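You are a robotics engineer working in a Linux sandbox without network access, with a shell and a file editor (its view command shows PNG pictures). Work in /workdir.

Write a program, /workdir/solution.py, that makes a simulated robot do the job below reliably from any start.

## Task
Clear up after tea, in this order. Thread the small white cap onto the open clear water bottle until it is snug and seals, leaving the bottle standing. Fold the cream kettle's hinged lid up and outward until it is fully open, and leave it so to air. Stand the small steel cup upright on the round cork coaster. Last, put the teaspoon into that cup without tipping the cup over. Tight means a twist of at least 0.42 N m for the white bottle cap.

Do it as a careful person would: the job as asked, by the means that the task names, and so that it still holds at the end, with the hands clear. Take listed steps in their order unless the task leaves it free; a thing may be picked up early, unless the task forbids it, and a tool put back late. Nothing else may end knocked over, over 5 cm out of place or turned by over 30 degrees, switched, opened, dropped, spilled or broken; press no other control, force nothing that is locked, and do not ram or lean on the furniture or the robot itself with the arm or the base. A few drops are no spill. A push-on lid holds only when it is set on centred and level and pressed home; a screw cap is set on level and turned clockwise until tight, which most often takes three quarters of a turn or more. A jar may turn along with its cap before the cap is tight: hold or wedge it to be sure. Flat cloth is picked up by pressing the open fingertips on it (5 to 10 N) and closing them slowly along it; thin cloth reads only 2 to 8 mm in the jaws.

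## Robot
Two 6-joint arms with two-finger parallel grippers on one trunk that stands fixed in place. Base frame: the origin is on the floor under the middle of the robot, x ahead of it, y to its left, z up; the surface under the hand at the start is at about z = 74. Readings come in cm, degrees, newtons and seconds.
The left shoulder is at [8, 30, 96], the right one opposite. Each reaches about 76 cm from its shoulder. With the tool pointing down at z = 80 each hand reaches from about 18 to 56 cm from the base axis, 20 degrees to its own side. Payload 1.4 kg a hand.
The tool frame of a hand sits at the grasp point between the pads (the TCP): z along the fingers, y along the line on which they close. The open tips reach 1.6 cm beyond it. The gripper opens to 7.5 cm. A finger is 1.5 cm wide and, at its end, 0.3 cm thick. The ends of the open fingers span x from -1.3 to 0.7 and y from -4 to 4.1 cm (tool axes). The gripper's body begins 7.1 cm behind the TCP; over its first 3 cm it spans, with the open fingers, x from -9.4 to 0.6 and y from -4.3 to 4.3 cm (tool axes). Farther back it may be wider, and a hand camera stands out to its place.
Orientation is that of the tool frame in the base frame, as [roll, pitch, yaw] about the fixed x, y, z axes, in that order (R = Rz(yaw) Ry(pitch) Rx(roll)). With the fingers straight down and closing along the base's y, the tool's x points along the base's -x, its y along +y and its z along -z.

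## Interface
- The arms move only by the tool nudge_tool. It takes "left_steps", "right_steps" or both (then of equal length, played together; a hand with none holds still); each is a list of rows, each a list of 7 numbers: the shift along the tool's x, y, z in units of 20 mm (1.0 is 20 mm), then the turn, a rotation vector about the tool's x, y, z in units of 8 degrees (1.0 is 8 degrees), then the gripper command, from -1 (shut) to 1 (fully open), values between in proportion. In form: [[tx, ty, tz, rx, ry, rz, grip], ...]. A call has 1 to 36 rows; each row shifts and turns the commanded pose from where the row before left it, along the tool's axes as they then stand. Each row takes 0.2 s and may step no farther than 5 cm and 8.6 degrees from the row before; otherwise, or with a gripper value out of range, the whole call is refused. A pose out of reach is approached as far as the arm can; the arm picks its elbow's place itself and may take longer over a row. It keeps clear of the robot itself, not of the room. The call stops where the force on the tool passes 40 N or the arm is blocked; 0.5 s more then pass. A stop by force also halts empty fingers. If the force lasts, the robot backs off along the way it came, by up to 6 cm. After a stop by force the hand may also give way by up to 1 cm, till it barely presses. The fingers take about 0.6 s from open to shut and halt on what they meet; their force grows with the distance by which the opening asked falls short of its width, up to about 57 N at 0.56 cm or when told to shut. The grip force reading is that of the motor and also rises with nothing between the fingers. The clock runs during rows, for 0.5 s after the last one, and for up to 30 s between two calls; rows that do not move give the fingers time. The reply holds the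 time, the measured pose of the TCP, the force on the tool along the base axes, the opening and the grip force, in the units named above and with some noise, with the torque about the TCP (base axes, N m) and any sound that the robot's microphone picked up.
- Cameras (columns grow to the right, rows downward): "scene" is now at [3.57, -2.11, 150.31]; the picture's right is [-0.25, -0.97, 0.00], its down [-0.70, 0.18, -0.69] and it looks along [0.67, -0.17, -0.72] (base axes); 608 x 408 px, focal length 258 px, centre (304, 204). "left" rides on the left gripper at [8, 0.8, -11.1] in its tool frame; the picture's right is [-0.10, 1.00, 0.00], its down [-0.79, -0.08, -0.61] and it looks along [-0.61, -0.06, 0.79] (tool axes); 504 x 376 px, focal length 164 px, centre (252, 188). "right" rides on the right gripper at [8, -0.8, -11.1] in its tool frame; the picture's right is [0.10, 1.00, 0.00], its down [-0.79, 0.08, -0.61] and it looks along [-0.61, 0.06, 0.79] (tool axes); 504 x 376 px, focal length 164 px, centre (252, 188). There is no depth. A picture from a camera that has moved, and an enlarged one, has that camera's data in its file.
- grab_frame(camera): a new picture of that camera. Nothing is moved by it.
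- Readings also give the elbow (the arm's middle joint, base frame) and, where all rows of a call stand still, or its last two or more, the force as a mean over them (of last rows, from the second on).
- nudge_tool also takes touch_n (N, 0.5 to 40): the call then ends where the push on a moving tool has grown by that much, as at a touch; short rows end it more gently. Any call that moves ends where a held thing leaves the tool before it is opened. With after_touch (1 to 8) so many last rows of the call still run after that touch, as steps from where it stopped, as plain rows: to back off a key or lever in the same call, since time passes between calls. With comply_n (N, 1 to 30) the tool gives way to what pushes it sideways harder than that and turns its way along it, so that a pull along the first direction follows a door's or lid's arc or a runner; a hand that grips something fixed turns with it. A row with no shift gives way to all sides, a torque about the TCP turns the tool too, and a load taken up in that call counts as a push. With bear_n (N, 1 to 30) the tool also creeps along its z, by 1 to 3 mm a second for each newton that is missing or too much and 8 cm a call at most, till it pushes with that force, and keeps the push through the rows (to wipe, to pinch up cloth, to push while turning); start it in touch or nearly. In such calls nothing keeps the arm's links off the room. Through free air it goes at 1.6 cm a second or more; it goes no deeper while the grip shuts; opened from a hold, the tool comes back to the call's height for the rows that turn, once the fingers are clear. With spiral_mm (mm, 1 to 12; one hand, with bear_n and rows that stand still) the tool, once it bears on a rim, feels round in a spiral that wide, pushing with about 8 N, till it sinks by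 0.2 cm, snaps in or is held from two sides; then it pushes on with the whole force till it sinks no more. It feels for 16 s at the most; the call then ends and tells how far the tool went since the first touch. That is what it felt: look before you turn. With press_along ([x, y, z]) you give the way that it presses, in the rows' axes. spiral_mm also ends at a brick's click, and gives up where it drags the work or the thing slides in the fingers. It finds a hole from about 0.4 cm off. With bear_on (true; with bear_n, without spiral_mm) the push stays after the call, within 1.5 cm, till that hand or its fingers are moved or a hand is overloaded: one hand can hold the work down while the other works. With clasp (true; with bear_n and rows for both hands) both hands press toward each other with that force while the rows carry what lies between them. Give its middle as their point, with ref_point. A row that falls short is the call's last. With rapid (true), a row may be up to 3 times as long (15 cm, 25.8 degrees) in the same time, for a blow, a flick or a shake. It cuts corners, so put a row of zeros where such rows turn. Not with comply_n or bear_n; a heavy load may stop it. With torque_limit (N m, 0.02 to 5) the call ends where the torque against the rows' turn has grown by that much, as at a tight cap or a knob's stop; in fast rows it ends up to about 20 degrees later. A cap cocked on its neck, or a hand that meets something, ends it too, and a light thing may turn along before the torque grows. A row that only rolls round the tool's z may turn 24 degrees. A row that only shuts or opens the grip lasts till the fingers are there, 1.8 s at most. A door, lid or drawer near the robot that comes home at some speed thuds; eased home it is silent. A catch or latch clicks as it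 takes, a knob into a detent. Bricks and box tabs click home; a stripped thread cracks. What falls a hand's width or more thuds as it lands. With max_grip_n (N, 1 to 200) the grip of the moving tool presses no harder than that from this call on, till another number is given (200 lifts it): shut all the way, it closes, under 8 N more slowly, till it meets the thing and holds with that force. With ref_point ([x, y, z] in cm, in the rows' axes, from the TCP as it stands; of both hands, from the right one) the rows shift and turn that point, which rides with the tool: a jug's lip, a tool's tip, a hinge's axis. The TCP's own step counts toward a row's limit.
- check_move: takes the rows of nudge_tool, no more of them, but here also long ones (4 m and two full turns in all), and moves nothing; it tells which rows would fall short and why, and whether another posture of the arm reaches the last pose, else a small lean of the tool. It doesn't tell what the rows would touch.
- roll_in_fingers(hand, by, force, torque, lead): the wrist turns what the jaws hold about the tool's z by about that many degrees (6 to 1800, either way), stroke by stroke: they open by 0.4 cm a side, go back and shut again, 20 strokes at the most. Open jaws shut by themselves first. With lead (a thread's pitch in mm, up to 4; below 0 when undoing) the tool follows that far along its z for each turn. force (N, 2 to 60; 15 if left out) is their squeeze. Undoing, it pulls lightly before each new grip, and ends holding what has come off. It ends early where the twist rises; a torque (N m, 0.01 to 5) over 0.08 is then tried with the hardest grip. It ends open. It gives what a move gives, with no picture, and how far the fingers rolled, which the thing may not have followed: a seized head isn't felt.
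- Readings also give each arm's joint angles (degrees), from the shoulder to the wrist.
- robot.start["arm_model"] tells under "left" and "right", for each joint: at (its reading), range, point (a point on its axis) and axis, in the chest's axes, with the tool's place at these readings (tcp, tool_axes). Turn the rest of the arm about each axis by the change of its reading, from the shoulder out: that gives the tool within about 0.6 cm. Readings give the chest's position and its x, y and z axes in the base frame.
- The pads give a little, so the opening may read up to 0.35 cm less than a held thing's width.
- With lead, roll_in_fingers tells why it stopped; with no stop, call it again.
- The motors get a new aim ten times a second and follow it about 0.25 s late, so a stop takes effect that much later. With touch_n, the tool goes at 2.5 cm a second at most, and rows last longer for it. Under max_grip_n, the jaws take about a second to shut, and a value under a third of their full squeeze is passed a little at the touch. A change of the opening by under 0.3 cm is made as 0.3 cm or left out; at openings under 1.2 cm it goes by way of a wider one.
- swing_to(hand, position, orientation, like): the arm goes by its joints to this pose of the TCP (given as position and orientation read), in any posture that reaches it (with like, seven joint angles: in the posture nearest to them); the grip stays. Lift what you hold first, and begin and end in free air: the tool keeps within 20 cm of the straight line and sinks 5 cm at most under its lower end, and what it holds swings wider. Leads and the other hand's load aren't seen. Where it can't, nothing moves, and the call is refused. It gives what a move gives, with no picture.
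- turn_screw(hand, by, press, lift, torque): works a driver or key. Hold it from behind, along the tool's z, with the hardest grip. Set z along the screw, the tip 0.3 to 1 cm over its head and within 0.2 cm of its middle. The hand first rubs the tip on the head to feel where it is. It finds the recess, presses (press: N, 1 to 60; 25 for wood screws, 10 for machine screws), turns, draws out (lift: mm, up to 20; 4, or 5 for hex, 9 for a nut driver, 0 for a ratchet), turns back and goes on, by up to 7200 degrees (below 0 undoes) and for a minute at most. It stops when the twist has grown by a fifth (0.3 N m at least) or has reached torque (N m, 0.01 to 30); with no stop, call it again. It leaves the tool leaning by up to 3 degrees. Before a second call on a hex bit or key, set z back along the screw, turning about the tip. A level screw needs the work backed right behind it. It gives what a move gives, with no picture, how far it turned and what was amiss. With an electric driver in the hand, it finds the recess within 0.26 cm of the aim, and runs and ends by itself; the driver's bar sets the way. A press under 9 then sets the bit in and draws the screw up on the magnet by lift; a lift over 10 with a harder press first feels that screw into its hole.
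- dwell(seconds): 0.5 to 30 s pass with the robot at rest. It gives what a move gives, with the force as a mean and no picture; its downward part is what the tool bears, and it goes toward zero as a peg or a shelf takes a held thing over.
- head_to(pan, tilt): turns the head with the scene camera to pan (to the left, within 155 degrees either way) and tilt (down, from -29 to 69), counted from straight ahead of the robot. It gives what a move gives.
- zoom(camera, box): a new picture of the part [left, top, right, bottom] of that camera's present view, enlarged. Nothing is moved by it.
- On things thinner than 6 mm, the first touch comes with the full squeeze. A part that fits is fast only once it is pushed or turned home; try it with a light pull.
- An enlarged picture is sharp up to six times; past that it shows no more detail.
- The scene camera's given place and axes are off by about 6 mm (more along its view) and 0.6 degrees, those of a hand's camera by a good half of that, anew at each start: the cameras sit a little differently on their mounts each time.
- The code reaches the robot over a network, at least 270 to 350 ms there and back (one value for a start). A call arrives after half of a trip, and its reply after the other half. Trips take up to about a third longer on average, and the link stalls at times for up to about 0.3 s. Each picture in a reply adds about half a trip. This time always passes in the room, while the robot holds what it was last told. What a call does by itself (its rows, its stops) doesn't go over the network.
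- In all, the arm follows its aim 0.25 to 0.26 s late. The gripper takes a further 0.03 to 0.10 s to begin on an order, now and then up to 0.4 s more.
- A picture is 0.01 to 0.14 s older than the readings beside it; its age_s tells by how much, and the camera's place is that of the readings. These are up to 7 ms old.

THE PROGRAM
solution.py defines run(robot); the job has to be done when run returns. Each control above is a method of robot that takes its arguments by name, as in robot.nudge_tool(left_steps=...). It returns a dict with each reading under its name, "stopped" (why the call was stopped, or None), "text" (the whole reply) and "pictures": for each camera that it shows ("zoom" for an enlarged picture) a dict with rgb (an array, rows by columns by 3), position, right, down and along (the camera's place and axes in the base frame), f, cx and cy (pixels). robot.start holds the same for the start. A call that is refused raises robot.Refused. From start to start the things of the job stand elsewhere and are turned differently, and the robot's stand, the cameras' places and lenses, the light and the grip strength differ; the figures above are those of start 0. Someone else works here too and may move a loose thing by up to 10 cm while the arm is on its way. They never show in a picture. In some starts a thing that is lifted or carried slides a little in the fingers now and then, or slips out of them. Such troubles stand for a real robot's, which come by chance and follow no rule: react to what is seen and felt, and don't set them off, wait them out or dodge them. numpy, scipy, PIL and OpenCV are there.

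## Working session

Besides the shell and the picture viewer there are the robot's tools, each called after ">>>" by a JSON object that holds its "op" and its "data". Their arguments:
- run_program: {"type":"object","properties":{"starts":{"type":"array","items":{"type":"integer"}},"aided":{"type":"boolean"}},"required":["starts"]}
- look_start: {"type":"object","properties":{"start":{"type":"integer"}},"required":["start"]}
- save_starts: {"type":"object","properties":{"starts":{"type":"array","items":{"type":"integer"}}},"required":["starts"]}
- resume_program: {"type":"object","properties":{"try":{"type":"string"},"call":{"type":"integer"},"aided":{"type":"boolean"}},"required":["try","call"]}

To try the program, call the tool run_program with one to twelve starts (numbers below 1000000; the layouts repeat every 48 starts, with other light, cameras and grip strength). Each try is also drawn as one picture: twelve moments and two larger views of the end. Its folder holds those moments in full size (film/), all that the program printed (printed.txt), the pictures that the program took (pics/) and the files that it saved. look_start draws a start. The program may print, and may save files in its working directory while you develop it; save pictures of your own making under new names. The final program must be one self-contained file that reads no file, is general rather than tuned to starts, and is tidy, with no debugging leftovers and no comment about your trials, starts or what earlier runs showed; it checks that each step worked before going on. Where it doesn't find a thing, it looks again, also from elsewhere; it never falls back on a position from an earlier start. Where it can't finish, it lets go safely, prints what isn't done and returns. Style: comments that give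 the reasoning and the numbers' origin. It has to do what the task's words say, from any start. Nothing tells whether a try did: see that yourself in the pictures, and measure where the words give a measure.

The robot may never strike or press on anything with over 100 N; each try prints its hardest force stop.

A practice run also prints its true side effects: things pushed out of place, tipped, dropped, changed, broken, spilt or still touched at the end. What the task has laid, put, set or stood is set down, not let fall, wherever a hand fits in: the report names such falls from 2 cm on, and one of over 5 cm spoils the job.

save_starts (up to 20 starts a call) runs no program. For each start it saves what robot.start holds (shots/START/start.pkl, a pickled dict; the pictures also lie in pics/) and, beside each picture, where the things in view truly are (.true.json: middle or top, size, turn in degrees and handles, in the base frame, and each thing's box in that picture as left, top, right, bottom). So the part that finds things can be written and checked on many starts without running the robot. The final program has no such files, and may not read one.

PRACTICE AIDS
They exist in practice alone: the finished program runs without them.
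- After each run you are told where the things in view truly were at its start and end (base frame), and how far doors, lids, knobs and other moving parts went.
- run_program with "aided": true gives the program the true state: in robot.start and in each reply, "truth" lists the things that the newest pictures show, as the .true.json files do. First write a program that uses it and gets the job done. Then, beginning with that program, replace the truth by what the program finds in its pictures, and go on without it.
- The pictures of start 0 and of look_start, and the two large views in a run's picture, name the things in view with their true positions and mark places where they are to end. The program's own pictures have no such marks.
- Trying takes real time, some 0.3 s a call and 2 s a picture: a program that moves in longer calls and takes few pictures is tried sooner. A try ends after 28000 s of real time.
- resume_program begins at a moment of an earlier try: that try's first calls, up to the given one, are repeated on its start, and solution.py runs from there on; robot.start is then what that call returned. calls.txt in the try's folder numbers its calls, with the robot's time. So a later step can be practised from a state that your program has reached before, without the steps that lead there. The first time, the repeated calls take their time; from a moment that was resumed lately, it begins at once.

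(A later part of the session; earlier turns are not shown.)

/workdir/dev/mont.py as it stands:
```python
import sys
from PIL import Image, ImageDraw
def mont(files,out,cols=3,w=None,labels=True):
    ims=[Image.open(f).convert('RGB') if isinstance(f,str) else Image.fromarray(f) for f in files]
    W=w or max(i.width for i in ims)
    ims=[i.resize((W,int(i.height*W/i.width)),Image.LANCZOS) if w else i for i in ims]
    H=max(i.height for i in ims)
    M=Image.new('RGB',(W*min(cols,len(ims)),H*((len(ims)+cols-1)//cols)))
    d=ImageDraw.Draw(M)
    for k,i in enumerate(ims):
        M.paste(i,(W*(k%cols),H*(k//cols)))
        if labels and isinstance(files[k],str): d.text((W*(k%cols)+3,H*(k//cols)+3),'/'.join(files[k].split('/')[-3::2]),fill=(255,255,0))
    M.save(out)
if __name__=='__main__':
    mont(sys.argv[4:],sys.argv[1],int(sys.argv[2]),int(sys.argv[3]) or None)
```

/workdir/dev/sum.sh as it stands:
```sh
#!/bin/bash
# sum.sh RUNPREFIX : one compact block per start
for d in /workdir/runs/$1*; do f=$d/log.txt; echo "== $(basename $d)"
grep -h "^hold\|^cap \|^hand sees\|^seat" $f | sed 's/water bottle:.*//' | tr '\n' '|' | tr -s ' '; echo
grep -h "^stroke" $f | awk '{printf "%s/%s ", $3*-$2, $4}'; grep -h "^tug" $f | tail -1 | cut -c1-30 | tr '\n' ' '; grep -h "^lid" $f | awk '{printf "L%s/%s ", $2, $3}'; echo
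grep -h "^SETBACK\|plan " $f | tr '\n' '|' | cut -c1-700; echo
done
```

>>> {"op": "run_program", "data": {"starts": [22,23,24,25,26,27], "aided": true}}

```text
start 22: the program ran to its end; ended at 507 s after 307 calls; force stops 0; side effects: none; picture: runs/040_start22/film.png
truly, at the start (base frame, cm): water bottle middle [53.5, 8.8, 82.9], turned 129.0 degrees; kettle lid middle [66.3, -4.9, 93.9], turned to -0.0 degrees (shut 0.0, open 82.0); steel cup middle [48.5, -34.2, 76.6], turned 141.0 degrees; coaster middle [49.1, -10.1, 74.3], turned 28.0 degrees; teaspoon middle [36.4, -4.3, 74.7], turned -86.0 degrees; white bottle cap middle [56.0, 21.0, 74.8], turned -180.0 degrees; battery middle [60.5, -51.0, 74.5], turned 90.0 degrees; used battery box middle [58.0, -60.5, 76.2], turned -180.0 degrees; kettle switch middle [71.5, -14.7, 76.2], turned to -0.0 degrees (shut 0.0, open 14.0); wipe pack lid middle [74.5, 41.5, 79.0], turned to -0.0 degrees (shut 0.0, open 150.0); wet wipe pack middle [74.5, 41.5, 76.6], turned 112.0 degrees; kettle middle [69.1, -5.0, 83.8], turned 0.0 degrees; drying cloth middle [77.9, -37.2, 74.1], its own corners [[88.5, -21.3, 74.2], [62.9, -26.3, 74.5], [67.7, -52.2, 74.1], [93.2, -47.1, 74.3]], 100% lying open
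truly, at the end (base frame, cm): water bottle middle [53.6, 9.0, 82.9], turned 128.0 degrees; kettle lid middle [71.4, -5.4, 99.6], turned to 81.7 degrees (shut 0.0, open 82.0); steel cup middle [48.9, -18.1, 77.2], turned 141.0 degrees; coaster middle [49.3, -17.8, 74.3], turned 28.0 degrees; teaspoon middle [50.4, -15.6, 79.4], turned -118.0 degrees; white bottle cap middle [53.6, 9.0, 91.3], turned 116.0 degrees; battery middle [60.5, -51.0, 74.5], turned 90.0 degrees; used battery box middle [58.0, -60.5, 76.2], turned -180.0 degrees; battery middle [63.0, -51.0, 74.5], turned -100.0 degrees
truly, parts that move: kettle lid turns from 0 (shut) to 82 (open) degrees: -0 at the start, -0 to 82 on the way, 81.7 at the end; kettle switch turns from 0 (shut) to 14 (open) degrees: -0 at the start, -0 to -0 on the way, 0 at the end; wipe pack lid turns from 0 (shut) to 150 (open) degrees: -0 at the start, -0 to -0 on the way, -0 at the end
All is done.

start 23: the program ran to its end; ended at 533 s after 331 calls; force stops 0; side effects: none; picture: runs/040_start23/film.png
truly, at the start (base frame, cm): water bottle middle [59.2, 7.5, 82.9], turned 19.0 degrees; kettle lid middle [66.3, -7.8, 93.9], turned to -0.0 degrees (shut 0.0, open 82.0); steel cup middle [48.6, -31.2, 76.6], turned 92.0 degrees; coaster middle [49.8, -10.4, 74.3], turned 63.0 degrees; teaspoon middle [32.2, -12.5, 74.7], turned 95.0 degrees; white bottle cap middle [56.0, 18.1, 74.8], turned -180.0 degrees; kettle switch middle [71.5, -17.6, 76.2], turned to -0.0 degrees (shut 0.0, open 14.0); kettle middle [69.1, -7.9, 83.8], turned 0.0 degrees; used battery box middle [63.0, -60.5, 76.2], turned -180.0 degrees; wipe pack lid middle [79.5, 41.5, 79.0], turned to -0.0 degrees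 (shut 0.0, open 150.0); wet wipe pack middle [79.5, 41.5, 76.6], turned 112.0 degrees
truly, at the end (base frame, cm): water bottle middle [59.4, 7.7, 82.9], turned 12.0 degrees; kettle lid middle [71.2, -7.8, 99.6], turned to 81.7 degrees (shut 0.0, open 82.0); steel cup middle [49.8, -10.5, 77.2], turned 90.0 degrees; coaster middle [49.8, -10.4, 74.3], turned 63.0 degrees; teaspoon middle [51.6, -12.7, 79.4], turned 130.0 degrees
truly, parts that move: kettle lid turns from 0 (shut) to 82 (open) degrees: -0 at the start, -0 to 82 on the way, 81.7 at the end; kettle switch turns from 0 (shut) to 14 (open) degrees: -0 at the start, -0 to -0 on the way, 0 at the end; wipe pack lid turns from 0 (shut) to 150 (open) degrees: -0 at the start, -0 to -0 on the way, -0 at the end
All is done.

start 24: the program ran to its end; ended at 919 s after 606 calls; force stops 0; side effects: none; picture: runs/040_start24/film.png
truly, at the start (base frame, cm): water bottle middle [47.6, 11.0, 82.9], turned 82.0 degrees; kettle lid middle [71.0, -4.9, 93.9], turned to -0.0 degrees (shut 0.0, open 82.0); steel cup middle [50.1, -30.9, 76.6], turned 149.0 degrees; coaster middle [51.9, -0.1, 74.3], turned 85.0 degrees; teaspoon middle [35.9, -3.6, 74.7], turned 33.0 degrees; white bottle cap middle [60.7, 21.0, 74.8], turned -180.0 degrees; battery middle [60.5, -51.0, 74.5], turned 90.0 degrees; used battery box middle [58.0, -60.5, 76.2], turned -180.0 degrees; wipe pack lid middle [74.5, 41.5, 79.0], turned to -0.0 degrees (shut 0.0, open 150.0); wet wipe pack middle [74.5, 41.5, 76.6], turned 112.0 degrees; drying cloth middle [77.9, -37.2, 74.1], its own corners [[88.5, -21.3, 74.2], [62.9, -26.3, 74.5], [67.7, -52.2, 74.1], [93.2, -47.1, 74.3]], 100% lying open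; kettle switch middle [76.2, -14.7, 76.2], turned to -0.0 degrees (shut 0.0, open 14.0); kettle middle [73.8, -5.0, 83.8], turned 0.0 degrees
truly, at the end (base frame, cm): water bottle middle [48.0, 11.2, 82.9], turned 77.0 degrees; kettle lid middle [76.4, -5.7, 99.6], turned to 82.0 degrees (shut 0.0, open 82.0); steel cup middle [51.1, 0.6, 77.2], turned 145.0 degrees; coaster middle [51.9, -0.1, 74.3], turned 85.0 degrees; teaspoon middle [53.5, -1.1, 79.4], turned 144.0 degrees; white bottle cap middle [48.0, 11.2, 91.3], turned 114.0 degrees; battery middle [60.5, -51.0, 74.5], turned 90.0 degrees; used battery box middle [58.0, -60.5, 76.2], turned -180.0 degrees
truly, parts that move: kettle lid turns from 0 (shut) to 82 (open) degrees: -0 at the start, -0 to 82 on the way, 82 at the end; wipe pack lid turns from 0 (shut) to 150 (open) degrees: -0 at the start, -0 to -0 on the way, -0 at the end; kettle switch turns from 0 (shut) to 14 (open) degrees: -0 at the start, -0 to -0 on the way, 0 at the end; flat remote power key slides from 0 (shut) to 1 (open) mm: -0 at the start, -0 to -0 on the way, -0 at the end; flat remote number three key slides from 0 (shut) to 1 (open) mm: -0 at the start, -0 to -0 on the way, -0 at the end
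Setback: the spoon isn't where it was.
Setback: the spoon slipped out of the fingers.
Setback: the cup isn't where it was.
Setback: the cup isn't where it was.
Setback: the cup isn't where it was.
Setback: the cup isn't where it was.
Setback: the cup isn't where it was.
Setback: the cup isn't where it was.
Setback: the cup isn't where it was.
Setback: the cup isn't where it was.
All is done.

start 25: the program ran to its end; ended at 498 s after 324 calls; force stops 0; side effects: none; picture: runs/040_start25/film.png
truly, at the start (base frame, cm): water bottle middle [57.7, 9.1, 82.9], turned -155.0 degrees; kettle lid middle [60.9, -4.9, 93.9], turned to -0.0 degrees (shut 0.0, open 82.0); steel cup middle [50.3, -24.0, 76.6], turned -4.0 degrees; coaster middle [43.9, -6.2, 74.3], turned -65.0 degrees; teaspoon middle [28.3, 6.6, 74.7], turned -163.0 degrees; white bottle cap middle [50.6, 21.0, 74.8], turned -180.0 degrees; battery middle [55.5, -51.0, 74.5], turned 90.0 degrees; battery middle [58.0, -51.0, 74.5], turned -100.0 degrees; kettle switch middle [66.1, -14.7, 76.2], turned to -0.0 degrees (shut 0.0, open 14.0); wipe pack lid middle [69.5, 41.5, 79.0], turned to -0.0 degrees (shut 0.0, open 150.0); wet wipe pack middle [69.5, 41.5, 76.6], turned 112.0 degrees; used battery box middle [53.0, -60.5, 76.2], turned -180.0 degrees; kettle middle [63.7, -5.0, 83.8], turned 0.0 degrees; drying cloth middle [72.9, -37.2, 74.1], its own corners [[83.5, -21.3, 74.2], [57.9, -26.3, 74.5], [62.7, -52.2, 74.1], [88.2, -47.1, 74.3]], 100% lying open
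truly, at the end (base frame, cm): water bottle middle [57.8, 9.0, 82.9], turned -158.0 degrees; kettle lid middle [65.9, -5.1, 99.6], turned to 81.8 degrees (shut 0.0, open 82.0); steel cup middle [43.6, -5.7, 77.2], turned 28.0 degrees; coaster middle [43.9, -6.2, 74.3], turned -65.0 degrees; teaspoon middle [46.6, -5.7, 79.4], turned 179.0 degrees; battery middle [55.5, -51.0, 74.5], turned 90.0 degrees; battery middle [58.0, -51.0, 74.5], turned -100.0 degrees; used battery box middle [53.0, -60.5, 76.2], turned -180.0 degrees; white bottle cap middle [57.8, 9.0, 91.3], turned 123.0 degrees
truly, parts that move: kettle lid turns from 0 (shut) to 82 (open) degrees: -0 at the start, -0 to 82 on the way, 81.8 at the end; kettle switch turns from 0 (shut) to 14 (open) degrees: -0 at the start, -0 to -0 on the way, 0 at the end; wipe pack lid turns from 0 (shut) to 150 (open) degrees: -0 at the start, -0 to -0 on the way, -0 at the end
All is done.

start 26: the program ran to its end; ended at 583 s after 371 calls; force stops 0; side effects: none; picture: runs/040_start26/film.png
truly, at the start (base frame, cm): water bottle middle [35.4, 8.2, 82.9], turned 2.0 degrees; kettle lid middle [64.7, -4.9, 93.9], turned to -0.0 degrees (shut 0.0, open 82.0); steel cup middle [45.0, -28.5, 76.6], turned -35.0 degrees; coaster middle [47.6, 4.0, 74.3], turned -134.0 degrees; teaspoon middle [36.2, -9.6, 74.7], turned -77.0 degrees; white bottle cap middle [54.4, 21.0, 74.8], turned -180.0 degrees; battery middle [60.5, -51.0, 74.5], turned 90.0 degrees; battery middle [63.0, -51.0, 74.5], turned -100.0 degrees; kettle switch middle [69.9, -14.7, 76.2], turned to -0.0 degrees (shut 0.0, open 14.0); wipe pack lid middle [74.5, 41.5, 79.0], turned to -0.0 degrees (shut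 0.0, open 150.0); used battery box middle [58.0, -60.5, 76.2], turned -180.0 degrees; kettle middle [67.5, -5.0, 83.8], turned 0.0 degrees; wet wipe pack middle [74.5, 41.5, 76.6], turned 112.0 degrees; drying cloth middle [77.9, -37.2, 74.1], its own corners [[88.5, -21.3, 74.2], [62.9, -26.3, 74.5], [67.7, -52.2, 74.1], [93.2, -47.1, 74.3]], 100% lying open
truly, at the end (base frame, cm): water bottle middle [35.3, 8.3, 82.9], turned 1.0 degrees; kettle lid middle [69.6, -4.8, 99.6], turned to 81.8 degrees (shut 0.0, open 82.0); steel cup middle [47.9, 4.6, 77.2], turned -18.0 degrees; coaster middle [47.6, 4.0, 74.3], turned -134.0 degrees; teaspoon middle [50.2, 6.4, 79.4], turned -144.0 degrees; white bottle cap middle [35.3, 8.3, 91.3], turned 88.0 degrees; battery middle [60.5, -51.0, 74.5], turned 90.0 degrees; used battery box middle [58.0, -60.5, 76.2], turned -180.0 degrees; battery middle [63.0, -51.0, 74.5], turned -100.0 degrees
truly, parts that move: kettle lid turns from 0 (shut) to 82 (open) degrees: -0 at the start, -0 to 82 on the way, 81.8 at the end; kettle switch turns from 0 (shut) to 14 (open) degrees: -0 at the start, -0 to -0 on the way, 0 at the end; wipe pack lid turns from 0 (shut) to 150 (open) degrees: -0 at the start, -0 to -0 on the way, -0 at the end
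Setback: the spoon slipped out of the fingers.
Setback: the spoon slipped out of the fingers.
Setback: the spoon slipped out of the fingers.
All is done.

start 27: the program ran to its end; ended at 482 s after 307 calls; force stops 0; side effects: none; picture: runs/040_start27/film.png
truly, at the start (base frame, cm): water bottle middle [46.3, 15.3, 82.9], turned 125.0 degrees; kettle lid middle [65.0, -9.9, 93.9], turned to -0.0 degrees (shut 0.0, open 82.0); steel cup middle [49.9, -34.0, 76.6], turned -61.0 degrees; coaster middle [46.1, -14.0, 74.3], turned -179.0 degrees; teaspoon middle [30.4, 2.1, 74.7], turned 96.0 degrees; white bottle cap middle [54.7, 16.0, 74.8], turned -180.0 degrees; kettle switch middle [70.2, -19.7, 76.2], turned to -0.0 degrees (shut 0.0, open 14.0); kettle middle [67.8, -10.0, 83.8], turned 0.0 degrees; battery middle [60.5, -56.0, 74.5], turned 90.0 degrees; wipe pack lid middle [74.5, 36.5, 79.0], turned to -0.0 degrees (shut 0.0, open 150.0); battery middle [63.0, -56.0, 74.5], turned -100.0 degrees; wet wipe pack middle [74.5, 36.5, 76.6], turned 112.0 degrees; used battery box middle [58.0, -65.5, 76.2], turned -180.0 degrees; drying cloth middle [77.9, -42.2, 74.1], its own corners [[88.5, -26.3, 74.2], [62.9, -31.3, 74.5], [67.7, -57.2, 74.1], [93.2, -52.1, 74.3]], 100% lying open
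truly, at the end (base frame, cm): water bottle middle [46.5, 15.1, 82.9], turned 124.0 degrees; kettle lid middle [69.8, -10.0, 99.6], turned to 81.9 degrees (shut 0.0, open 82.0); steel cup middle [45.7, -14.1, 77.2], turned -63.0 degrees; coaster middle [46.1, -14.0, 74.3], turned -179.0 degrees; teaspoon middle [47.7, -16.2, 79.4], turned 135.0 degrees; white bottle cap middle [46.5, 15.1, 91.3], turned 110.0 degrees; battery middle [60.5, -56.0, 74.5], turned 90.0 degrees
truly, parts that move: kettle lid turns from 0 (shut) to 82 (open) degrees: -0 at the start, -0 to 82 on the way, 81.9 at the end; kettle switch turns from 0 (shut) to 14 (open) degrees: -0 at the start, -0 to -0 on the way, 0 at the end; wipe pack lid turns from 0 (shut) to 150 (open) degrees: -0 at the start, -0 to -0 on the way, -0 at the end
All is done.
```

```bash
cd /workdir && dev/sum.sh 040 && grep -n "again cup\|spot cup\|SETBACK\|in hand spoon\|spoon plan" runs/040_start24/log.txt | cut -c1-220
```

```text
== 040_start22
hold 54.0 85.0 10.6 0.75 -0.58 cap [-10. 30. 25. -80.]|hand sees bottle [-0.32 0.28 0.22] [ 0.49 -0.08 0. ] 0.9 1.0 |seat 60 [-0.02 0.15 -0.87]|
104.26/0.1 104.32/0.1 104.01/0.13 104.67/0.12 26.34/0.75 5.58/0.76 tug 22.0 3.46 2.24 None L88.0/0.31 L88.0/0.31 L82.0/0.9 L82.0/0.9 L82.0/0.9 
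cup plan right 0.0 0.0 -1.0 0.0 2.85|spoon plan right 180.0 0.0 -120.0 3.1|

== 040_start23
hold 38.0 91.0 12.7 1.49 0.11 cap [-40. 40. 5. -65.]|hand sees bottle [-0.56 0.21 0.2 ] [ 0.1 -0.49 -0. ] 0.81 0.78 |seat 240 [-0.19 0.11 -0.71]|
69.97/0.1 68.97/0.1 69.93/0.05 70.53/0.13 70.27/0.1 69.71/0.08 29.43/0.77 5.61/0.77 tug 26.0 3.9 2.18 None L62.0/0.24 L62.0/0.24 L82.0/0.82 L82.0/0.82 L82.0/0.82 
cup plan right -45.0 0.0 -1.0 0.0 2.38|spoon plan right 0.0 0.0 135.0 2.55|

== 040_start24
hold 78.0 91.0 12.7 1.49 -0.82 cap [ 0. 25. 40. -85.]|hand sees bottle [-0.26 0.21 0.53] [-0.28 -0.49 -0. ] 0.93 0.84 |seat 120 [-0.04 0.08 -0.92]|
124.8/0.14 123.91/0.12 124.26/0.11 63.3/0.8 5.44/0.77 tug 22.0 3.65 2.15 None L70.0/0.34 L70.0/0.34 L84.0/0.91 L84.0/0.91 L84.0/0.91 L84.0/0.91 L84.0/0.91 L84.0/0.91 L84.0/0.91 L84.0/0.91 L84.0/0.91 L84.0/0.91 L84.0/0.91 L84.0/0.91 
cup plan right -60.0 0.0 -1.0 0.0 2.6|spoon plan left 180.0 0.0 150.0 2.56|SETBACK the spoon isn't where it was|spoon plan left 180.0 0.0 150.0 1.96|SETBACK the spoon slipped out of the fingers|cup plan right 0.0 20.0 -1.0 0.0 2.01|SETBACK the cup isn't where it was|cup plan right 0.0 20.0 -1.0 0.0 2.0|SETBACK the cup isn't where it was|cup plan right 0.0 20.0 -1.0 0.0 2.0|SETBACK the cup isn't where it was|cup plan right 0.0 20.0 -1.0 0.0 2.0|SETBACK the cup isn't where it was|cup plan right 0.0 20.0 -1.0 0.0 2.0|SETBACK the cup isn't where it was|cup plan right 0.0 20.0 -1.0 0.0 2.0|SETBACK the cup isn't where it was|cup plan right 0.0 20.0 -1.0 0.0 2.0|SETBACK the cup isn't where it was|c

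== 040_start25
hold 14.0 91.0 12.7 1.21 0.7 cap [-50. 40. -20. -70.]|hand sees bottle [-0.29 -0.27 0.31] [ 0.46 -0.88 0. ] 0.66 0.81 |seat 60 [ 0.06 0.12 -0.74]|
48.78/0.1 49.29/0.08 48.63/0.11 48.62/0.19 48.88/0.1 49.35/0.11 47.94/0.16 48.8/0.1 42.35/0.77 5.48/0.79 tug 16.0 3.67 2.22 None L62.0/0.13 L62.0/0.14 L82.0/0.91 L82.0/0.91 L82.0/0.91 
cup plan right 0.0 0.0 1.0 30.0 1.91|spoon plan left 180.0 0.0 -180.0 2.3|

== 040_start26
hold 118.0 79.0 10.0 1.6 -0.98 cap [ 0. 10. -5. -120.]|hand sees bottle [-0.44 0.39 0.45] [ 0.69 -0.45 0. ] 0.85 0.57 |seat 60 [ 0.05 0.01 -0.82]|
114.53/0.12 114.64/0.0 114.37/0.08 90.96/0.76 4.28/0.82 tug 18.0 3.46 2.16 None L62.0/0.17 L62.0/0.16 L84.0/0.88 L84.0/0.89 L84.0/0.89 L84.0/0.88 L84.0/0.89 
cup plan right 0.0 10.0 -1.0 0.0 2.21|spoon plan right 180.0 5.0 -105.0 3.12|SETBACK the spoon slipped out of the fingers|spoon plan left 0.0 -5.0 -135.0 1.16|SETBACK the spoon slipped out of the fingers|spoon plan left 0.0 -10.0 -135.0 1.01|SETBACK the spoon slipped out of the fingers|

== 040_start27
hold 6.0 79.0 9.2 0.8 0.26 cap [ 50. 5. 70. -55.]|hand sees bottle [-0.29 -0.37 0.45] [ 0.43 -0.66 -0. ] 0.83 0.93 |seat 60 [ 0.08 -0.01 -0.96]|
124.35/0.07 123.68/0.03 123.59/0.11 67.92/0.78 4.72/0.85 tug 18.0 3.88 2.19 None L90.0/0.23 L90.0/0.23 L82.0/0.91 L82.0/0.91 L82.0/0.91 
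cup plan right -15.0 0.0 -1.0 0.0 2.58|spoon plan left 180.0 0.0 135.0 3.1|

28:spot cup scene [ 51.28 -31.21  74.  ] 1.0 1.0 steel cup:[50.1, -30.9, 76.6] y149.0 t0
166:spot cup scene [ 51.28 -31.21  74.  ] 1.0 1.0 steel cup:[50.1, -30.9, 76.6] y149.0 t0
240:spot cup scene [ 51.28 -31.21  74.  ] 1.0 1.0 steel cup:[50.1, -30.9, 76.6] y149.0 t0
247:again cup right [ 51.28 -31.21  74.  ] [ 51.2  -31.15  74.  ] 1.0 0.86 steel cup:[50.1, -30.9, 76.6] y149.0 t0
249:again cup right [ 51.2  -31.15  74.  ] [ 51.23 -31.16  74.  ] 1.0 0.79 steel cup:[50.1, -30.9, 76.6] y149.0 t0
263:spot cup right [52.56  0.18 74.6 ] 0.82 0.87 steel cup:[51.5, 0.0, 77.2] y148.0 t0
269:spot cup scene [52.73  0.14 74.6 ] 0.98 1.0 steel cup:[51.5, 0.0, 77.2] y148.0 t0
272:spoon plan left 180.0 0.0 150.0 2.56
278:SETBACK the spoon isn't where it was
283:spot cup scene [52.79  0.13 74.6 ] 1.0 0.47 steel cup:[51.5, 0.0, 77.2] y148.0 t0
291:spot cup scene [52.73  0.14 74.6 ] 0.98 1.0 steel cup:[51.5, 0.0, 77.2] y148.0 t0
294:spoon plan left 180.0 0.0 150.0 1.96
304:in hand spoon 0.64 [np.float64(0.62), np.float64(0.6)] 0.68 [-0.02  0.13  0.27 -0.   -2.38 -0.  ] [37.85  4.86 76.43] teaspoon:[36.9, 4.7, 77.4] y35.0 t13
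306:again cup left [52.73  0.14 74.6 ] [52.8   0.07 74.6 ] 1.0 0.23 steel cup:[51.5, 0.0, 77.2] y148.0 t0
307:again cup scene [52.73  0.14 74.6 ] [52.68  0.12 74.6 ] 1.0 0.52 steel cup:[51.5, 0.0, 77.2] y148.0 t0
308:in hand spoon 0.64 [np.float64(0.43), np.float64(0.52)] 0.69 [-0.   -0.09  0.78  0.   -6.77  0.  ] [57.57 -2.88 85.23] teaspoon:[55.9, -2.7, 85.9] y145.0 t47
313:SETBACK the spoon slipped out of the fingers
317:spot cup scene [54.37 -0.1  74.6 ] 0.85 0.37 steel cup:[52.0, 0.9, 77.8] y137.0 t16
326:spot cup scene [54.15 -0.24 74.6 ] 0.13 0.6 steel cup:[51.6, 1.8, 77.2] y137.0 t0
335:again cup right [53.26  2.03 74.  ] [53.21  2.52 74.  ] 0.56 0.7 steel cup:[51.6, 1.8, 77.2] y137.0 t0
336:spot cup right [53.2   2.57 74.  ] 0.58 0.7 steel cup:[51.6, 1.8, 77.2] y137.0 t0
337:SETBACK the cup isn't where it was
341:spot cup scene [53.2   2.05 74.  ] 1.0 0.51 steel cup:[51.6, 1.8, 77.2] y137.0 t0
347:spot cup scene [53.26  2.03 74.  ] 0.97 0.66 steel cup:[51.6, 1.8, 77.2] y137.0 t0
354:again cup right [53.26  2.03 74.  ] [53.08  2.57 74.  ] 0.53 0.79 steel cup:[51.6, 1.8, 77.2] y137.0 t0
355:spot cup right [53.12  2.55 74.  ] 0.55 0.79 steel cup:[51.6, 1.8, 77.2] y137.0 t0
356:SETBACK the cup isn't where it was
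360:spot cup scene [53.21  2.05 74.  ] 0.96 0.54 steel cup:[51.6, 1.8, 77.2] y137.0 t0
366:spot cup scene [53.26  2.03 74.  ] 0.97 0.66 steel cup:[51.6, 1.8, 77.2] y137.0 t0
373:again cup right [53.26  2.03 74.  ] [53.16  2.57 74.  ] 0.58 0.71 steel cup:[51.6, 1.8, 77.2] y137.0 t0
374:spot cup right [53.15  2.51 74.  ] 0.6 0.71 steel cup:[51.6, 1.8, 77.2] y137.0 t0
375:SETBACK the cup isn't where it was
379:spot cup scene [53.2   2.05 74.  ] 0.96 0.53 steel cup:[51.6, 1.8, 77.2] y137.0 t0
385:spot cup scene [53.26  2.03 74.  ] 0.97 0.66 steel cup:[51.6, 1.8, 77.2] y137.0 t0
392:again cup right [53.26  2.03 74.  ] [53.22  2.54 74.  ] 0.57 0.73 steel cup:[51.6, 1.8, 77.2] y137.0 t0
393:spot cup right [53.23  2.56 74.  ] 0.57 0.71 steel cup:[51.6, 1.8, 77.2] y137.0 t0
394:SETBACK the cup isn't where it was
398:spot cup scene [53.2   2.05 74.  ] 0.96 0.53 steel cup:[51.6, 1.8, 77.2] y137.0 t0
404:spot cup scene [53.26  2.03 74.  ] 0.97 0.66 steel cup:[51.6, 1.8, 77.2] y137.0 t0
411:again cup right [53.26  2.03 74.  ] [53.23  2.55 74.  ] 0.52 0.79 steel cup:[51.6, 1.8, 77.2] y137.0 t0
412:spot cup right [53.22  2.56 74.  ] 0.52 0.79 steel cup:[51.6, 1.8, 77.2] y137.0 t0
413:SETBACK the cup isn't where it was
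417:spot cup scene [53.21  2.05 74.  ] 0.96 0.55 steel cup:[51.6, 1.8, 77.2] y137.0 t0
423:spot cup scene [53.26  2.03 74.  ] 0.97 0.66 steel cup:[51.6, 1.8, 77.2] y137.0 t0
430:again cup right [53.26  2.03 74.  ] [53.28  2.54 74.  ] 0.58 0.74 steel cup:[51.6, 1.8, 77.2] y137.0 t0
431:spot cup right [53.28  2.54 74.  ] 0.56 0.74 steel cup:[51.6, 1.8, 77.2] y137.0 t0
432:SETBACK the cup isn't where it was
436:spot cup scene [53.21  2.05 74.  ] 0.98 0.53 steel cup:[51.6, 1.8, 77.2] y137.0 t0
442:spot cup scene [53.26  2.03 74.  ] 0.95 0.66 steel cup:[51.6, 1.8, 77.2] y137.0 t0
449:again cup right [53.26  2.03 74.  ] [53.25  2.56 74.  ] 0.57 0.72 steel cup:[51.6, 1.8, 77.2] y137.0 t0
450:spot cup right [53.26  2.56 74.  ] 0.58 0.72 steel cup:[51.6, 1.8, 77.2] y137.0 t0
451:SETBACK the cup isn't where it was
455:spot cup scene [53.2   2.05 74.  ] 0.96 0.53 steel cup:[51.6, 1.8, 77.2] y137.0 t0
461:spot cup scene [53.26  2.03 74.  ] 0.97 0.66 steel cup:[51.6, 1.8, 77.2] y137.0 t0
468:again cup right [53.26  2.03 74.  ] [53.26  2.56 74.  ] 0.62 0.72 steel cup:[51.6, 1.8, 77.2] y137.0 t0
470:again cup right [53.26  2.56 74.  ] [53.49  2.56 74.  ] 0.55 0.74 steel cup:[51.6, 1.8, 77.2] y137.0 t0
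471:spot cup right [53.51  2.57 74.  ] 0.55 0.74 steel cup:[51.6, 1.8, 77.2] y137.0 t0
472:SETBACK the cup isn't where it was
476:spot cup scene [53.15  2.04 74.  ] 1.0 0.33 steel cup:[51.6, 1.8, 77.2] y137.0 t0
482:spot cup scene [52.83  0.81 74.  ] 0.94 0.56 steel cup:[51.1, 0.6, 77.2] y145.0 t0
```

```bash
cd /workdir && sed -n 292,334p runs/040_start24/log.txt | cut -c1-330; echo ------; sed -n 476,500p runs/040_start24/log.txt | cut -c1-250
```

```text
lid 84.0 0.91 kettle:[74.2, -5.7, 83.8] y-2.0 t0 kettle lid:[76.4, -5.7, 99.6] yNone tNone
STEP put the spoon into the cup
spoon plan left 180.0 0.0 150.0 1.96
  #307 510.3 l n=1 [26.86 37.96 96.77] F [2.4, 0.9, 1.1] T [-0.03, 0.03, -0.02] g 3.0 0.1  
  #308 518.4 l n=36 [36.27  4.23 82.2 ] F [-2.2, 4.2, 1.5] T [0.02, 0.07, 0.01] g 3.0 0.1  
  #309 519.5 l n=1 [35.61  3.08 81.61] F [-4.2, 6.2, 0.7] T [0.0, -0.07, 0.08] g 3.0 0.1  
again spoon left [37.83  4.82 74.  ] [37.86  4.8  74.  ] 0.96 1.0 teaspoon:[37.0, 4.6, 74.7] y36.0 t13
  #312 522.5 l n=3 [35.68  3.   78.19] F [3.0, -2.3, 0.2] T [0.04, 0.06, 0.01] g 3.0 0.1  
again spoon left [37.86  4.8  74.  ] [37.87  4.81 74.  ] 0.93 1.0 teaspoon:[37.0, 4.6, 74.7] y36.0 t13
  #315 525.6 l n=5 [35.62  3.06 75.75] F [0.3, 0.3, 1.6] T [0.02, 0.0, 0.01] g 3.0 0.0  
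  #316 527.7 l n=1 [35.57  3.09 75.69] F [-0.2, 0.8, 1.7] T [-0.02, 0.04, 0.04] g 0.65 51.5 {'max_grip_n': 25} 
  #317 529.3 l n=4 [35.49  3.24 78.4 ] F [-0.1, -0.7, -0.6] T [-0.01, -0.01, 0.03] g 0.64 51.0  
in hand spoon 0.64 [np.float64(0.62), np.float64(0.6)] 0.68 [-0.02  0.13  0.27 -0.   -2.38 -0.  ] [37.85  4.86 76.43] teaspoon:[36.9, 4.7, 77.4] y35.0 t13
  #319 535.2 l n=22 [58.02 -2.98 88.69] F [-10.6, 6.2, -0.3] T [-0.01, 0.05, -0.07] g 0.64 50.9  
again cup left [52.73  0.14 74.6 ] [52.8   0.07 74.6 ] 1.0 0.23 steel cup:[51.5, 0.0, 77.2] y148.0 t0
again cup scene [52.73  0.14 74.6 ] [52.68  0.12 74.6 ] 1.0 0.52 steel cup:[51.5, 0.0, 77.2] y148.0 t0
in hand spoon 0.64 [np.float64(0.43), np.float64(0.52)] 0.69 [-0.   -0.09  0.78  0.   -6.77  0.  ] [57.57 -2.88 85.23] teaspoon:[55.9, -2.7, 85.9] y145.0 t47
  #324 539.8 l n=6 [58.08 -3.07 84.94] F [-0.9, -0.6, 1.6] T [0.06, 0.03, 0.01] g 0.64 51.1  
  #325 540.9 l n=1 [57.74 -2.82 84.24] F [-9.9, 5.5, 1.1] T [-0.03, -0.1, 0.04] g 0.64 50.7  
  #326 542.0 l n=1 [58.06 -3.   84.69] F [-5.4, 2.6, -2.9] T [-0.02, 0.01, 0.05] g 0.64 51.1  
  #327 544.7 l n=9 [56.81 -2.49 82.6 ] F [5.8, -2.9, -1.1] T [0.05, 0.06, -0.03] g 0.17 23.0  
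SETBACK the spoon slipped out of the fingers
spot kettle scene [72.51 -5.54 74.  ] 0.87 0.59 kettle:[74.2, -5.7, 83.8] y-2.0 t0
spot bottle scene [49.12 11.48 74.  ] 1.0 0.4 water bottle:[48.0, 11.2, 82.9] y77.0 t0
spot coaster scene [53.   -0.05 74.  ] 0.91 0.46 coaster:[51.9, -0.1, 74.3] y85.0 t0
spot cup scene [54.37 -0.1  74.6 ] 0.85 0.37 steel cup:[52.0, 0.9, 77.8] y137.0 t16
spot spoon scene [55.67 -1.92 74.  ] 0.2 0.11 teaspoon:[54.8, -1.7, 79.7] y138.0 t93
  #338 559.0 l n=1 [56.8  -2.5  82.64] F [-3.2, 2.0, -1.0] T [-0.06, -0.02, -0.06] g 0.17 23.3  
  #339 560.3 l n=1 [56.87 -2.57 82.71] F [0.1, 0.5, -1.0] T [-0.03, 0.06, -0.03] g 2.57 0.0  
  #340 562.9 l n=8 [52.91 -0.25 87.61] F [6.1, -3.2, -1.3] T [-0.04, 0.01, -0.04] g 2.57 0.1  
  #341 569.0 l n=25 [27.18 37.85 96.86] F [-0.5, -0.2, -1.0] T [-0.07, -0.09, -0.03] g 2.57 0.0  
spot kettle scene [72.47 -5.49 74.  ] 0.92 1.0 kettle:[74.2, -5.7, 83.8] y-2.0 t0
spot bottle scene [49.14 11.48 74.  ] 1.0 1.0 water bottle:[48.0, 11.2, 82.9] y77.0 t0
spot coaster scene [52.98 -0.02 74.  ] 0.8 0.69 coaster:[51.9, -0.1, 74.3] y85.0 t0
spot cup scene [54.15 -0.24 74.6 ] 0.13 0.6 steel cup:[51.6, 1.8, 77.2] y137.0 t0
found cup scene [53.26  2.03 74.  ] 0.97 0.65 steel cup:[51.6, 1.8, 77.2] y137.0 t0
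spot spoon scene [57.73 -1.07 74.  ] 0.15 0.42 teaspoon:[53.5, -0.4, 79.4] y133.0 t40
lid 84.0 0.91 kettle:[74.2, -5.7, 83.8] y-2.0 t0 kettle lid:[76.4, -5.7, 99.6] yNone tNone
STEP stand the cup on the coaster
cup plan right 0.0 20.0 -1.0 0.0 2.01
  #354 582.2 r n=1 [ 26.77 -37.92  97.08] F [0.6, -0.9, 0.2] T [-0.02, 0.01, -0.02] g 3.02 0.1  
  #355 588.3 r n=26 [52.14 -1.29 85.16] F [-9.6, -7.4, -1.1] T [0.02, 0.02, 0.09] g 3.02 0.1  
  #356 589.4 r n=1 [51.87 -1.8  84.52] F [3.9, 3.0, 1.2] T [-0.01, 0.03, -0.04] g 3.02 0.0  
------
spot cup scene [53.15  2.04 74.  ] 1.0 0.33 steel cup:[51.6, 1.8, 77.2] y137.0 t0
spot spoon scene [56.08 -2.03 74.  ] 0.0 0.0 teaspoon:[53.5, -0.4, 79.4] y133.0 t40
  #595 908.6 r n=25 [ 26.97 -37.98  97.14] F [-1.2, 1.7, -1.5] T [-0.08, -0.06, -0.03] g 3.02 0.1  
spot kettle scene [72.47 -5.49 74.  ] 0.92 1.0 kettle:[74.2, -5.7, 83.8] y-2.0 t0
spot bottle scene [49.15 11.48 74.  ] 1.0 1.0 water bottle:[48.0, 11.2, 82.9] y77.0 t0
spot coaster scene [53.   -0.05 74.  ] 0.83 0.55 coaster:[51.9, -0.1, 74.3] y85.0 t0
spot cup scene [52.83  0.81 74.  ] 0.94 0.56 steel cup:[51.1, 0.6, 77.2] y145.0 t0
spot spoon scene [58.9  -0.62 74.  ] 0.16 0.45 teaspoon:[53.5, -1.1, 79.4] y144.0 t40
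lid 84.0 0.91 kettle:[74.2, -5.7, 83.8] y-2.0 t0 kettle lid:[76.4, -5.7, 99.6] yNone tNone
handle 142.46 0.96 1.0 teaspoon:[53.5, -1.1, 79.4] y144.0 t40
```

```bash
cd /workdir && n=$(grep -n "spoon plan" runs/040_start26/log.txt | head -1 | cut -d: -f1); tail -n +$n runs/040_start26/log.txt | grep -v "^spot [kbc]\|^lid" | cut -c1-300 | head -90
```

```text
spoon plan right 180.0 5.0 -105.0 3.12
  #259 425.8 r n=1 [ 27.12 -37.89  97.03] F [2.2, -0.6, 0.4] T [0.03, 0.11, -0.01] g 2.88 0.0  
  #260 431.7 r n=25 [35.75 -7.13 81.77] F [1.2, -0.8, -1.0] T [-0.07, 0.05, -0.05] g 2.88 0.1  
again spoon right [ 36.23 -10.13  74.  ] [ 36.29 -10.24  74.  ] 0.96 1.0 teaspoon:[36.2, -9.6, 74.7] y-77.0 t0
  #263 434.4 r n=3 [35.63 -7.63 78.31] F [3.0, 2.1, 0.5] T [-0.02, 0.07, -0.01] g 2.88 0.0  
again spoon right [ 36.29 -10.24  74.  ] [ 36.33 -10.22  74.  ] 0.98 1.0 teaspoon:[36.2, -9.6, 74.7] y-77.0 t0
  #266 437.4 r n=5 [35.52 -7.53 75.79] F [-0.8, -0.9, 1.5] T [-0.03, 0.01, 0.04] g 2.88 0.0  
  #267 438.4 r n=1 [35.76 -7.57 75.79] F [0.4, 1.1, 0.6] T [0.01, 0.11, 0.0] g 2.88 0.1  
  #268 440.6 r n=1 [35.77 -7.59 75.76] F [-1.2, -0.9, 0.9] T [0.01, 0.03, -0.02] g 0.68 23.3 {'max_grip_n': 25} 
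  #269 442.3 r n=4 [35.86 -7.53 78.78] F [-0.6, -0.6, -2.8] T [0.03, -0.08, 0.04] g 0.68 23.4  
in hand spoon 0.68 [np.float64(1.0), np.float64(0.99)] 0.69 [ 0.04  0.07  0.02 -0.   -1.65 -0.  ] [ 36.36 -10.22  77.  ] teaspoon:[36.3, -9.6, 77.7] y-76.0 t4
  #271 445.6 r n=14 [44.28 -1.72 84.75] F [0.0, 0.4, -0.1] T [-0.02, -0.01, 0.01] g 0.0 30.6  stopped in row 7 (right hand): the held thing left the tool; the commanded pose is now the measured one
  #273 448.0 l n=0 [26.94 38.09 97.03] F [0.0, -0.1, -0.4] T [0.02, 0.0, 0.01] g 0.0 0.0 {'hand': 'left', 'position': [26.73, 37.98, 96.94], 'orientation': [-180.0, 2.1, -162.7], 'like': [-20.5, -3.2, 0.0, 109.7, 71.4, 89.9, -3.2]} 
  #275 450.4 r n=0 [44.27 -1.71 84.75] F [-0.9, -0.8, 0.0] T [0.02, -0.02, 0.0] g 0.0 32.0 {'hand': 'right', 'position': [44.04, -0.35, 85.31], 'orientation': [-171.7, 24.9, -90.6], 'like': [36.9, 37.0, 0.0, 85.6, 35.2, 76.0, -47.9]} 
SETBACK the spoon slipped out of the fingers
spot spoon scene [42.11 -3.61 74.  ] 0.63 1.0 teaspoon:[41.6, -3.0, 74.7] y-92.0 t0
  #282 455.9 r n=1 [44.3  -1.74 84.77] F [1.0, 2.3, -0.5] T [-0.03, 0.02, 0.0] g 0.0 31.8  
  #283 457.2 r n=1 [44.27 -1.71 84.76] F [1.6, 1.5, -0.7] T [0.0, 0.04, 0.02] g 2.39 0.0  
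  #284 459.7 r n=8 [43.17 -4.42 90.96] F [-0.6, -0.1, -2.5] T [0.0, -0.09, -0.05] g 2.39 0.1  
  #285 465.0 r n=22 [ 26.87 -37.97  96.94] F [1.4, 0.7, 0.1] T [-0.02, -0.04, 0.04] g 2.39 0.1  
spot spoon scene [41.7  -3.54 74.  ] 0.8 1.0 teaspoon:[41.6, -3.0, 74.7] y-92.0 t0
STEP put the spoon into the cup
spoon plan left 0.0 -5.0 -135.0 1.16
  #292 469.7 l n=1 [26.95 38.09 97.03] F [-0.3, 0.4, -0.2] T [-0.02, 0.05, -0.01] g 3.01 0.1  
  #293 476.6 l n=30 [41.8  -0.16 82.05] F [-8.7, 8.5, -0.7] T [0.0, -0.07, -0.05] g 3.01 0.0  
again spoon left [41.7  -3.54 74.  ] [41.43 -3.38 74.  ] 0.99 1.0 teaspoon:[41.6, -3.0, 74.7] y-92.0 t0
  #296 479.1 l n=3 [41.56 -0.04 78.46] F [-4.2, 5.0, 2.1] T [-0.02, -0.03, 0.0] g 3.01 0.0  
again spoon left [41.43 -3.38 74.  ] [41.44 -3.44 74.  ] 0.99 0.99 teaspoon:[41.6, -3.0, 74.7] y-92.0 t0
  #299 482.1 l n=5 [41.68 -0.02 75.79] F [-1.2, 0.7, 1.6] T [0.04, 0.04, 0.04] g 3.01 0.1  
  #300 485.3 l n=1 [41.81 -0.04 75.76] F [-1.2, 2.1, 1.6] T [0.02, -0.05, -0.01] g 0.74 23.9 {'max_grip_n': 25} 
  #301 487.6 l n=4 [41.66  0.2  78.4 ] F [-1.8, 0.6, -0.3] T [0.04, 0.02, -0.03] g 0.0 30.1  stopped in row 4 (left hand): the held thing left the tool; the commanded pose is now the measured one
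  #303 490.1 l n=0 [41.65  0.17 78.37] F [3.1, -3.6, 0.3] T [0.01, 0.05, -0.03] g 0.0 29.8 {'hand': 'left', 'position': [41.11, -0.12, 78.48], 'orientation': [179.9, -4.3, 89.6], 'like': [45.6, 64.4, 0.0, 51.6, 67.1, 93.1, -44.7]} 
  #305 492.5 r n=0 [ 26.83 -37.94  96.91] F [0.5, 1.3, 0.4] T [0.01, 0.02, 0.02] g 2.39 0.1 {'hand': 'right', 'position': [26.97, -37.26, 96.81], 'orientation': [178.1, 1.8, 166.9], 'like': [-19.4, -2.8, 0.0, 109.8, 71.4, 87.9, -6.3]} 
SETBACK the spoon slipped out of the fingers
spot spoon scene [41.48 -2.94 74.  ] 0.83 0.33 teaspoon:[41.6, -2.6, 74.7] y-93.0 t13
  #312 497.9 l n=1 [41.63  0.22 78.35] F [3.0, -3.6, -0.8] T [0.01, -0.01, 0.02] g 0.0 29.7  
  #313 499.2 l n=1 [41.61  0.23 78.35] F [1.1, -1.8, 0.2] T [-0.02, 0.0, 0.01] g 2.39 0.0  
  #314 501.5 l n=7 [41.61 -0.44 85.44] F [-4.7, 6.8, -1.1] T [-0.05, -0.04, -0.06] g 2.39 0.0  
  #315 508.2 l n=29 [27.02 37.95 97.06] F [3.3, 0.6, 0.2] T [0.03, 0.0, -0.03] g 2.39 0.0  
spot spoon scene [41.83 -3.23 74.  ] 0.66 1.0 teaspoon:[41.6, -2.6, 74.7] y-93.0 t13
STEP put the spoon into the cup
spoon plan left 0.0 -10.0 -135.0 1.01
  #322 512.8 l n=1 [27.01 37.96 97.05] F [1.6, 0.5, 1.3] T [0.07, 0.02, 0.0] g 3.01 0.2  
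  #323 519.9 l n=30 [41.88  0.06 81.88] F [-9.6, 8.8, 0.1] T [-0.05, -0.08, 0.05] g 3.01 0.1  
again spoon left [41.83 -3.23 74.  ] [41.55 -2.91 74.  ] 0.87 1.0 teaspoon:[41.6, -2.6, 74.7] y-93.0 t13
  #326 522.4 l n=3 [41.51  0.42 78.15] F [7.9, -8.2, -1.0] T [0.02, 0.05, -0.08] g 3.01 0.0  
  #327 523.5 l n=1 [41.56  0.56 78.29] F [-2.1, 2.7, -2.1] T [-0.05, -0.01, 0.0] g 3.01 0.0  
  #328 524.5 l n=1 [41.61  0.34 78.38] F [6.9, -7.6, -2.2] T [0.0, -0.03, 0.03] g 3.01 0.1  
again spoon left [41.55 -2.91 74.  ] [41.59 -2.96 74.  ] 0.87 0.96 teaspoon:[41.6, -2.6, 74.7] y-93.0 t13
  #331 527.5 l n=5 [41.89  0.27 76.42] F [1.1, 0.9, 3.3] T [0.06, 0.06, -0.02] g 3.01 0.0  
  #332 528.5 l n=1 [41.47  0.55 75.87] F [-6.2, 7.0, 2.0] T [-0.06, 0.01, 0.01] g 3.01 0.0  
  #333 529.5 l n=1 [41.63  0.51 75.81] F [-9.9, 10.6, 2.8] T [0.03, -0.05, 0.02] g 3.01 0.0  
  #334 530.6 l n=1 [41.75  0.22 75.88] F [3.3, -3.7, -0.2] T [-0.04, -0.02, 0.01] g 3.01 0.0  
  #335 533.0 l n=1 [41.72  0.22 75.87] F [-2.3, 2.7, 0.5] T [0.0, 0.0, -0.03] g 0.67 49.9 {'max_grip_n': 25} 
  #336 534.8 l n=4 [41.56  0.61 78.13] F [-5.0, 6.3, -0.3] T [-0.06, -0.08, 0.04] g 0.67 50.4  
in hand spoon 0.67 [np.float64(0.92), np.float64(0.92)] 0.23 [ 0.02 -0.05 -0.07 -0.    0.1  -0.  ] [41.35 -2.53 76.29] teaspoon:[41.3, -2.3, 77.0] y-94.0 t14
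  #338 539.6 l n=16 [52.21  8.15 88.04] F [-1.7, 2.5, 0.0] T [-0.09, 0.05, -0.03] g 0.67 49.2  
  #339 540.7 l n=1 [52.45  8.1  88.44] F [-1.4, 1.8, -2.8] T [-0.15, -0.02, -0.02] g 0.67 49.4  
again cup left [48.02  3.66 74.6 ] [48.02  3.66 74.6 ] 0.0 0.0 steel cup:[47.6, 4.1, 77.2] y-30.0 t0
again cup scene [48.02  3.66 74.6 ] [48.02  3.66 74.6 ] 0.0 0.0 steel cup:[47.6, 4.1, 77.2] y-30.0 t0
in hand spoon 0.67 [np.float64(1.0), np.float64(0.88)] 0.24 [ 0.18  0.17  0.08 -0.   -0.4   0.  ] [52.05  7.15 84.94] teaspoon:[51.1, 7.1, 85.3] y-141.0 t49
  #344 544.9 l n=5 [52.21  7.99 84.77] F [1.1, 0.1, 2.3] T [0.06, 0.11, -0.02] g 0.65 49.1  
  #345 547.7 l n=9 [51.25  6.91 83.01] F [-3.7, 6.1, 2.1] T [-0.05, 0.07, -0.02] g 0.2 22.0  
SETBACK the spoon slipped out of the fingers
spot spoon scene [50.71  6.26 74.  ] 0.0 0.0 teaspoon:[49.8, 6.7, 80.0] y-148.0 t95
  #356 560.5 l n=1 [51.26  6.87 83.03] F [-3.1, 4.7, 0.0] T [-0.03, 0.01, 0.02] g 0.2 22.0  
  #357 561.7 l n=1 [51.26  6.88 83.09] F [-3.0, 5.2, 1.6] T [-0.06, 0.05, -0.02] g 2.59 0.0  
  #358 564.0 l n=7 [47.32  2.85 87.41] F [-2.1, 4.5, 0.3] T [0.0, -0.06, -0.04] g 2.59 0.0  
  #359 572.0 l n=36 [27.87 37.32 97.7 ] F [3.7, 0.7, 2.9] T [0.02, 0.07, -0.08] g 2.59 0.0  
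  #360 573.1 l n=1 [26.98 37.83 97.29] F [4.0, 1.2, 1.4] T [0.04, 0.08, -0.05] g 2.59 0.1  
spot spoon scene [50.71  6.26 74.  ] 0.0 0.25 teaspoon:[50.2, 6.4, 79.4] y-144.0 t40
handle -141.96 0.96 1.0 teaspoon:[50.2, 6.4, 79.4] y-144.0 t40
```

```bash
cd /workdir && cat dev/pick.py dev/lib.py
```

```text
"""pick.py 'run:expr' ... : montage of pictures for which expr (on r, by, cam, n) holds"""
exec(open('/workdir/dev/lib.py').read())
ims=[]
for arg in sys.argv[1:]:
    run,expr=arg.split(':',1); A=load(run)
    for r in A['rec']:
        if eval(expr,dict(r=r,by=r['by'],cam=r['cam'],n=r['n'],zoom=r['zoom'])):
            im=np.array(Image.open(r['file']).convert('RGB'))
            im=(im*(0.6+0.4*cv2.imdecode(r['seen'],0))[...,None]).astype(np.uint8)
            if 'draw' in r:
                for x in r['draw'][0]: cv2.circle(im,(int(x[0]),int(x[1])),1,(0,255,0),-1)
                for x in r['draw'][1]: cv2.circle(im,(int(x[0]),int(x[1])),1,(0,120,255),-1)
            im=cv2.resize(im,(456,320),interpolation=cv2.INTER_AREA)
            cv2.putText(im,f"{run[-7:]} {r['n']} {r['cam']} {r.get('note','')}",(3,14),0,0.45,(255,255,0),1); ims.append(im)
mont(ims[:16],'/workdir/dev/v.png',4,456); print(len(ims))
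"""loads the source parts into one namespace for offline tests"""
import glob,pickle,sys,time,json
import numpy as np
np.set_printoptions(suppress=True,linewidth=170,precision=2)
exec(compile(''.join(open(_f).read() for _f in sorted(glob.glob('/workdir/dev/src/[0-8]*.py'))),'src','exec'))
def log(*a): pass
def tr(*a): return ""
sys.path.insert(0,'/workdir/dev')
from mont import mont
def readpose(r,h): return Pose(r[h+'_position'],Rotation.from_euler('xyz',r[h+'_orientation'],degrees=True).as_matrix())
from PIL import Image
def load(run):
    d=glob.glob(f'/workdir/runs/{run}*')[0] if not run.startswith('/') else run
    A=pickle.load(open(d+'/rec.pkl','rb')); A['dir']=d
    fs=sorted((f for f in glob.glob(d+'/pics/*.png') if int(f.split('/')[-1].split('_')[0])>0),key=lambda f:int(f.split('/')[-1].split('_')[0]))[-len(A['rec']):]
    for r,f in zip(A['rec'],fs): r['dir']=d; r['file']=f
    return A
def viewof(r):
    f=r['file']; R=r['given'][1]
    v=View(dict(rgb=np.array(Image.open(f).convert('RGB')),f=r['f'],cx=r['centre'][0],cy=r['centre'][1],position=r['given'][0],right=R[:,0],down=R[:,1],along=R[:,2]))
    v.pose=Pose(*r['pose']); v.wood_tint=r['wood']; v.seen=cv2.imdecode(r['seen'],0).astype(np.float32); return v
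def draw(view,things,scale=1,reach=0.25,any_edge=True):
    im=cv2.resize(view.rgb,None,fx=scale,fy=scale,interpolation=cv2.INTER_CUBIC).copy()
    for t in things:
        p,n,o,_=t.edges(view,reach,any_edge)
        for a in view.project(p): cv2.circle(im,tuple(int(v) for v in a*scale),1,(0,255,0),-1)
        for a in view.project((p+n*o[:,None])[o<9]): cv2.circle(im,tuple(int(v) for v in a*scale),1,(0,120,255),-1)
    return im
NAMES={'kettle':'kettle','bottle':'water bottle','coaster':'coaster','cup':'steel cup','spoon':'teaspoon','cap':'white bottle cap'}
def truthxy(T,n):
    t=T[NAMES[n]]; c=np.array(t['centre'][:2])
    if n=='kettle': c=c-3.15*level(t['yaw'])[:2]
    return c,t['yaw']
RUNS=['009_start3']+[f'010_start{k}' for k in (49,55,58,60,63,69,76,83)]
```

```bash
cd /workdir && python3 dev/pick.py "040_start24:zoom and ((298<n<324 and cam=='left') or n in (332,334,345) )" "040_start26:zoom and cam!='scene' and n>258 and n<345" && for d in runs/03[124]* runs/040*; do grep -h -A1 "max_grip_n': 25" $d/log.txt | grep "max_grip_n" | sed 's/.* g //; s/{.*//' | tr '\n' '|'; echo " $d"; done
```

```text
18
0.6 23.6 |0.72 47.8 |0.66 46.8 | runs/031_start0
0.68 44.9 |0.68 22.1 | runs/031_start1
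0.63 49.0 |0.66 48.6 | runs/031_start2
0.62 47.9 |0.73 26.8 | runs/031_start6
0.55 24.2 |0.63 48.5 | runs/031_start7
0.62 27.5 |0.7 40.7 | runs/031_start8
0.59 26.7 |0.68 44.5 | runs/032_start10
0.43 27.6 |0.7 32.9 | runs/032_start13
0.58 24.7 |0.75 22.6 | runs/032_start14
0.6 23.4 |0.75 22.7 | runs/032_start15
0.62 47.5 |0.7 43.1 | runs/032_start16
0.61 23.3 |0.68 46.4 | runs/032_start9
0.72 41.7 |0.75 23.2 | runs/034_start15
0.6 43.1 |0.7 41.3 | runs/034_start17
0.57 24.2 |0.73 22.5 | runs/034_start18
0.54 23.9 |0.68 25.4 | runs/034_start19
0.58 24.4 |0.72 25.5 | runs/034_start20
0.61 43.7 |0.68 41.7 | runs/034_start21
0.64 47.2 |0.67 44.1 | runs/040_start22
0.65 50.7 |0.71 45.3 | runs/040_start23
0.64 51.4 |0.65 51.5 | runs/040_start24
0.54 26.5 |0.69 42.4 | runs/040_start25
0.47 25.0 |0.68 23.3 |0.74 23.9 |0.67 49.9 | runs/040_start26
0.69 38.3 |0.69 41.8 | runs/040_start27
```

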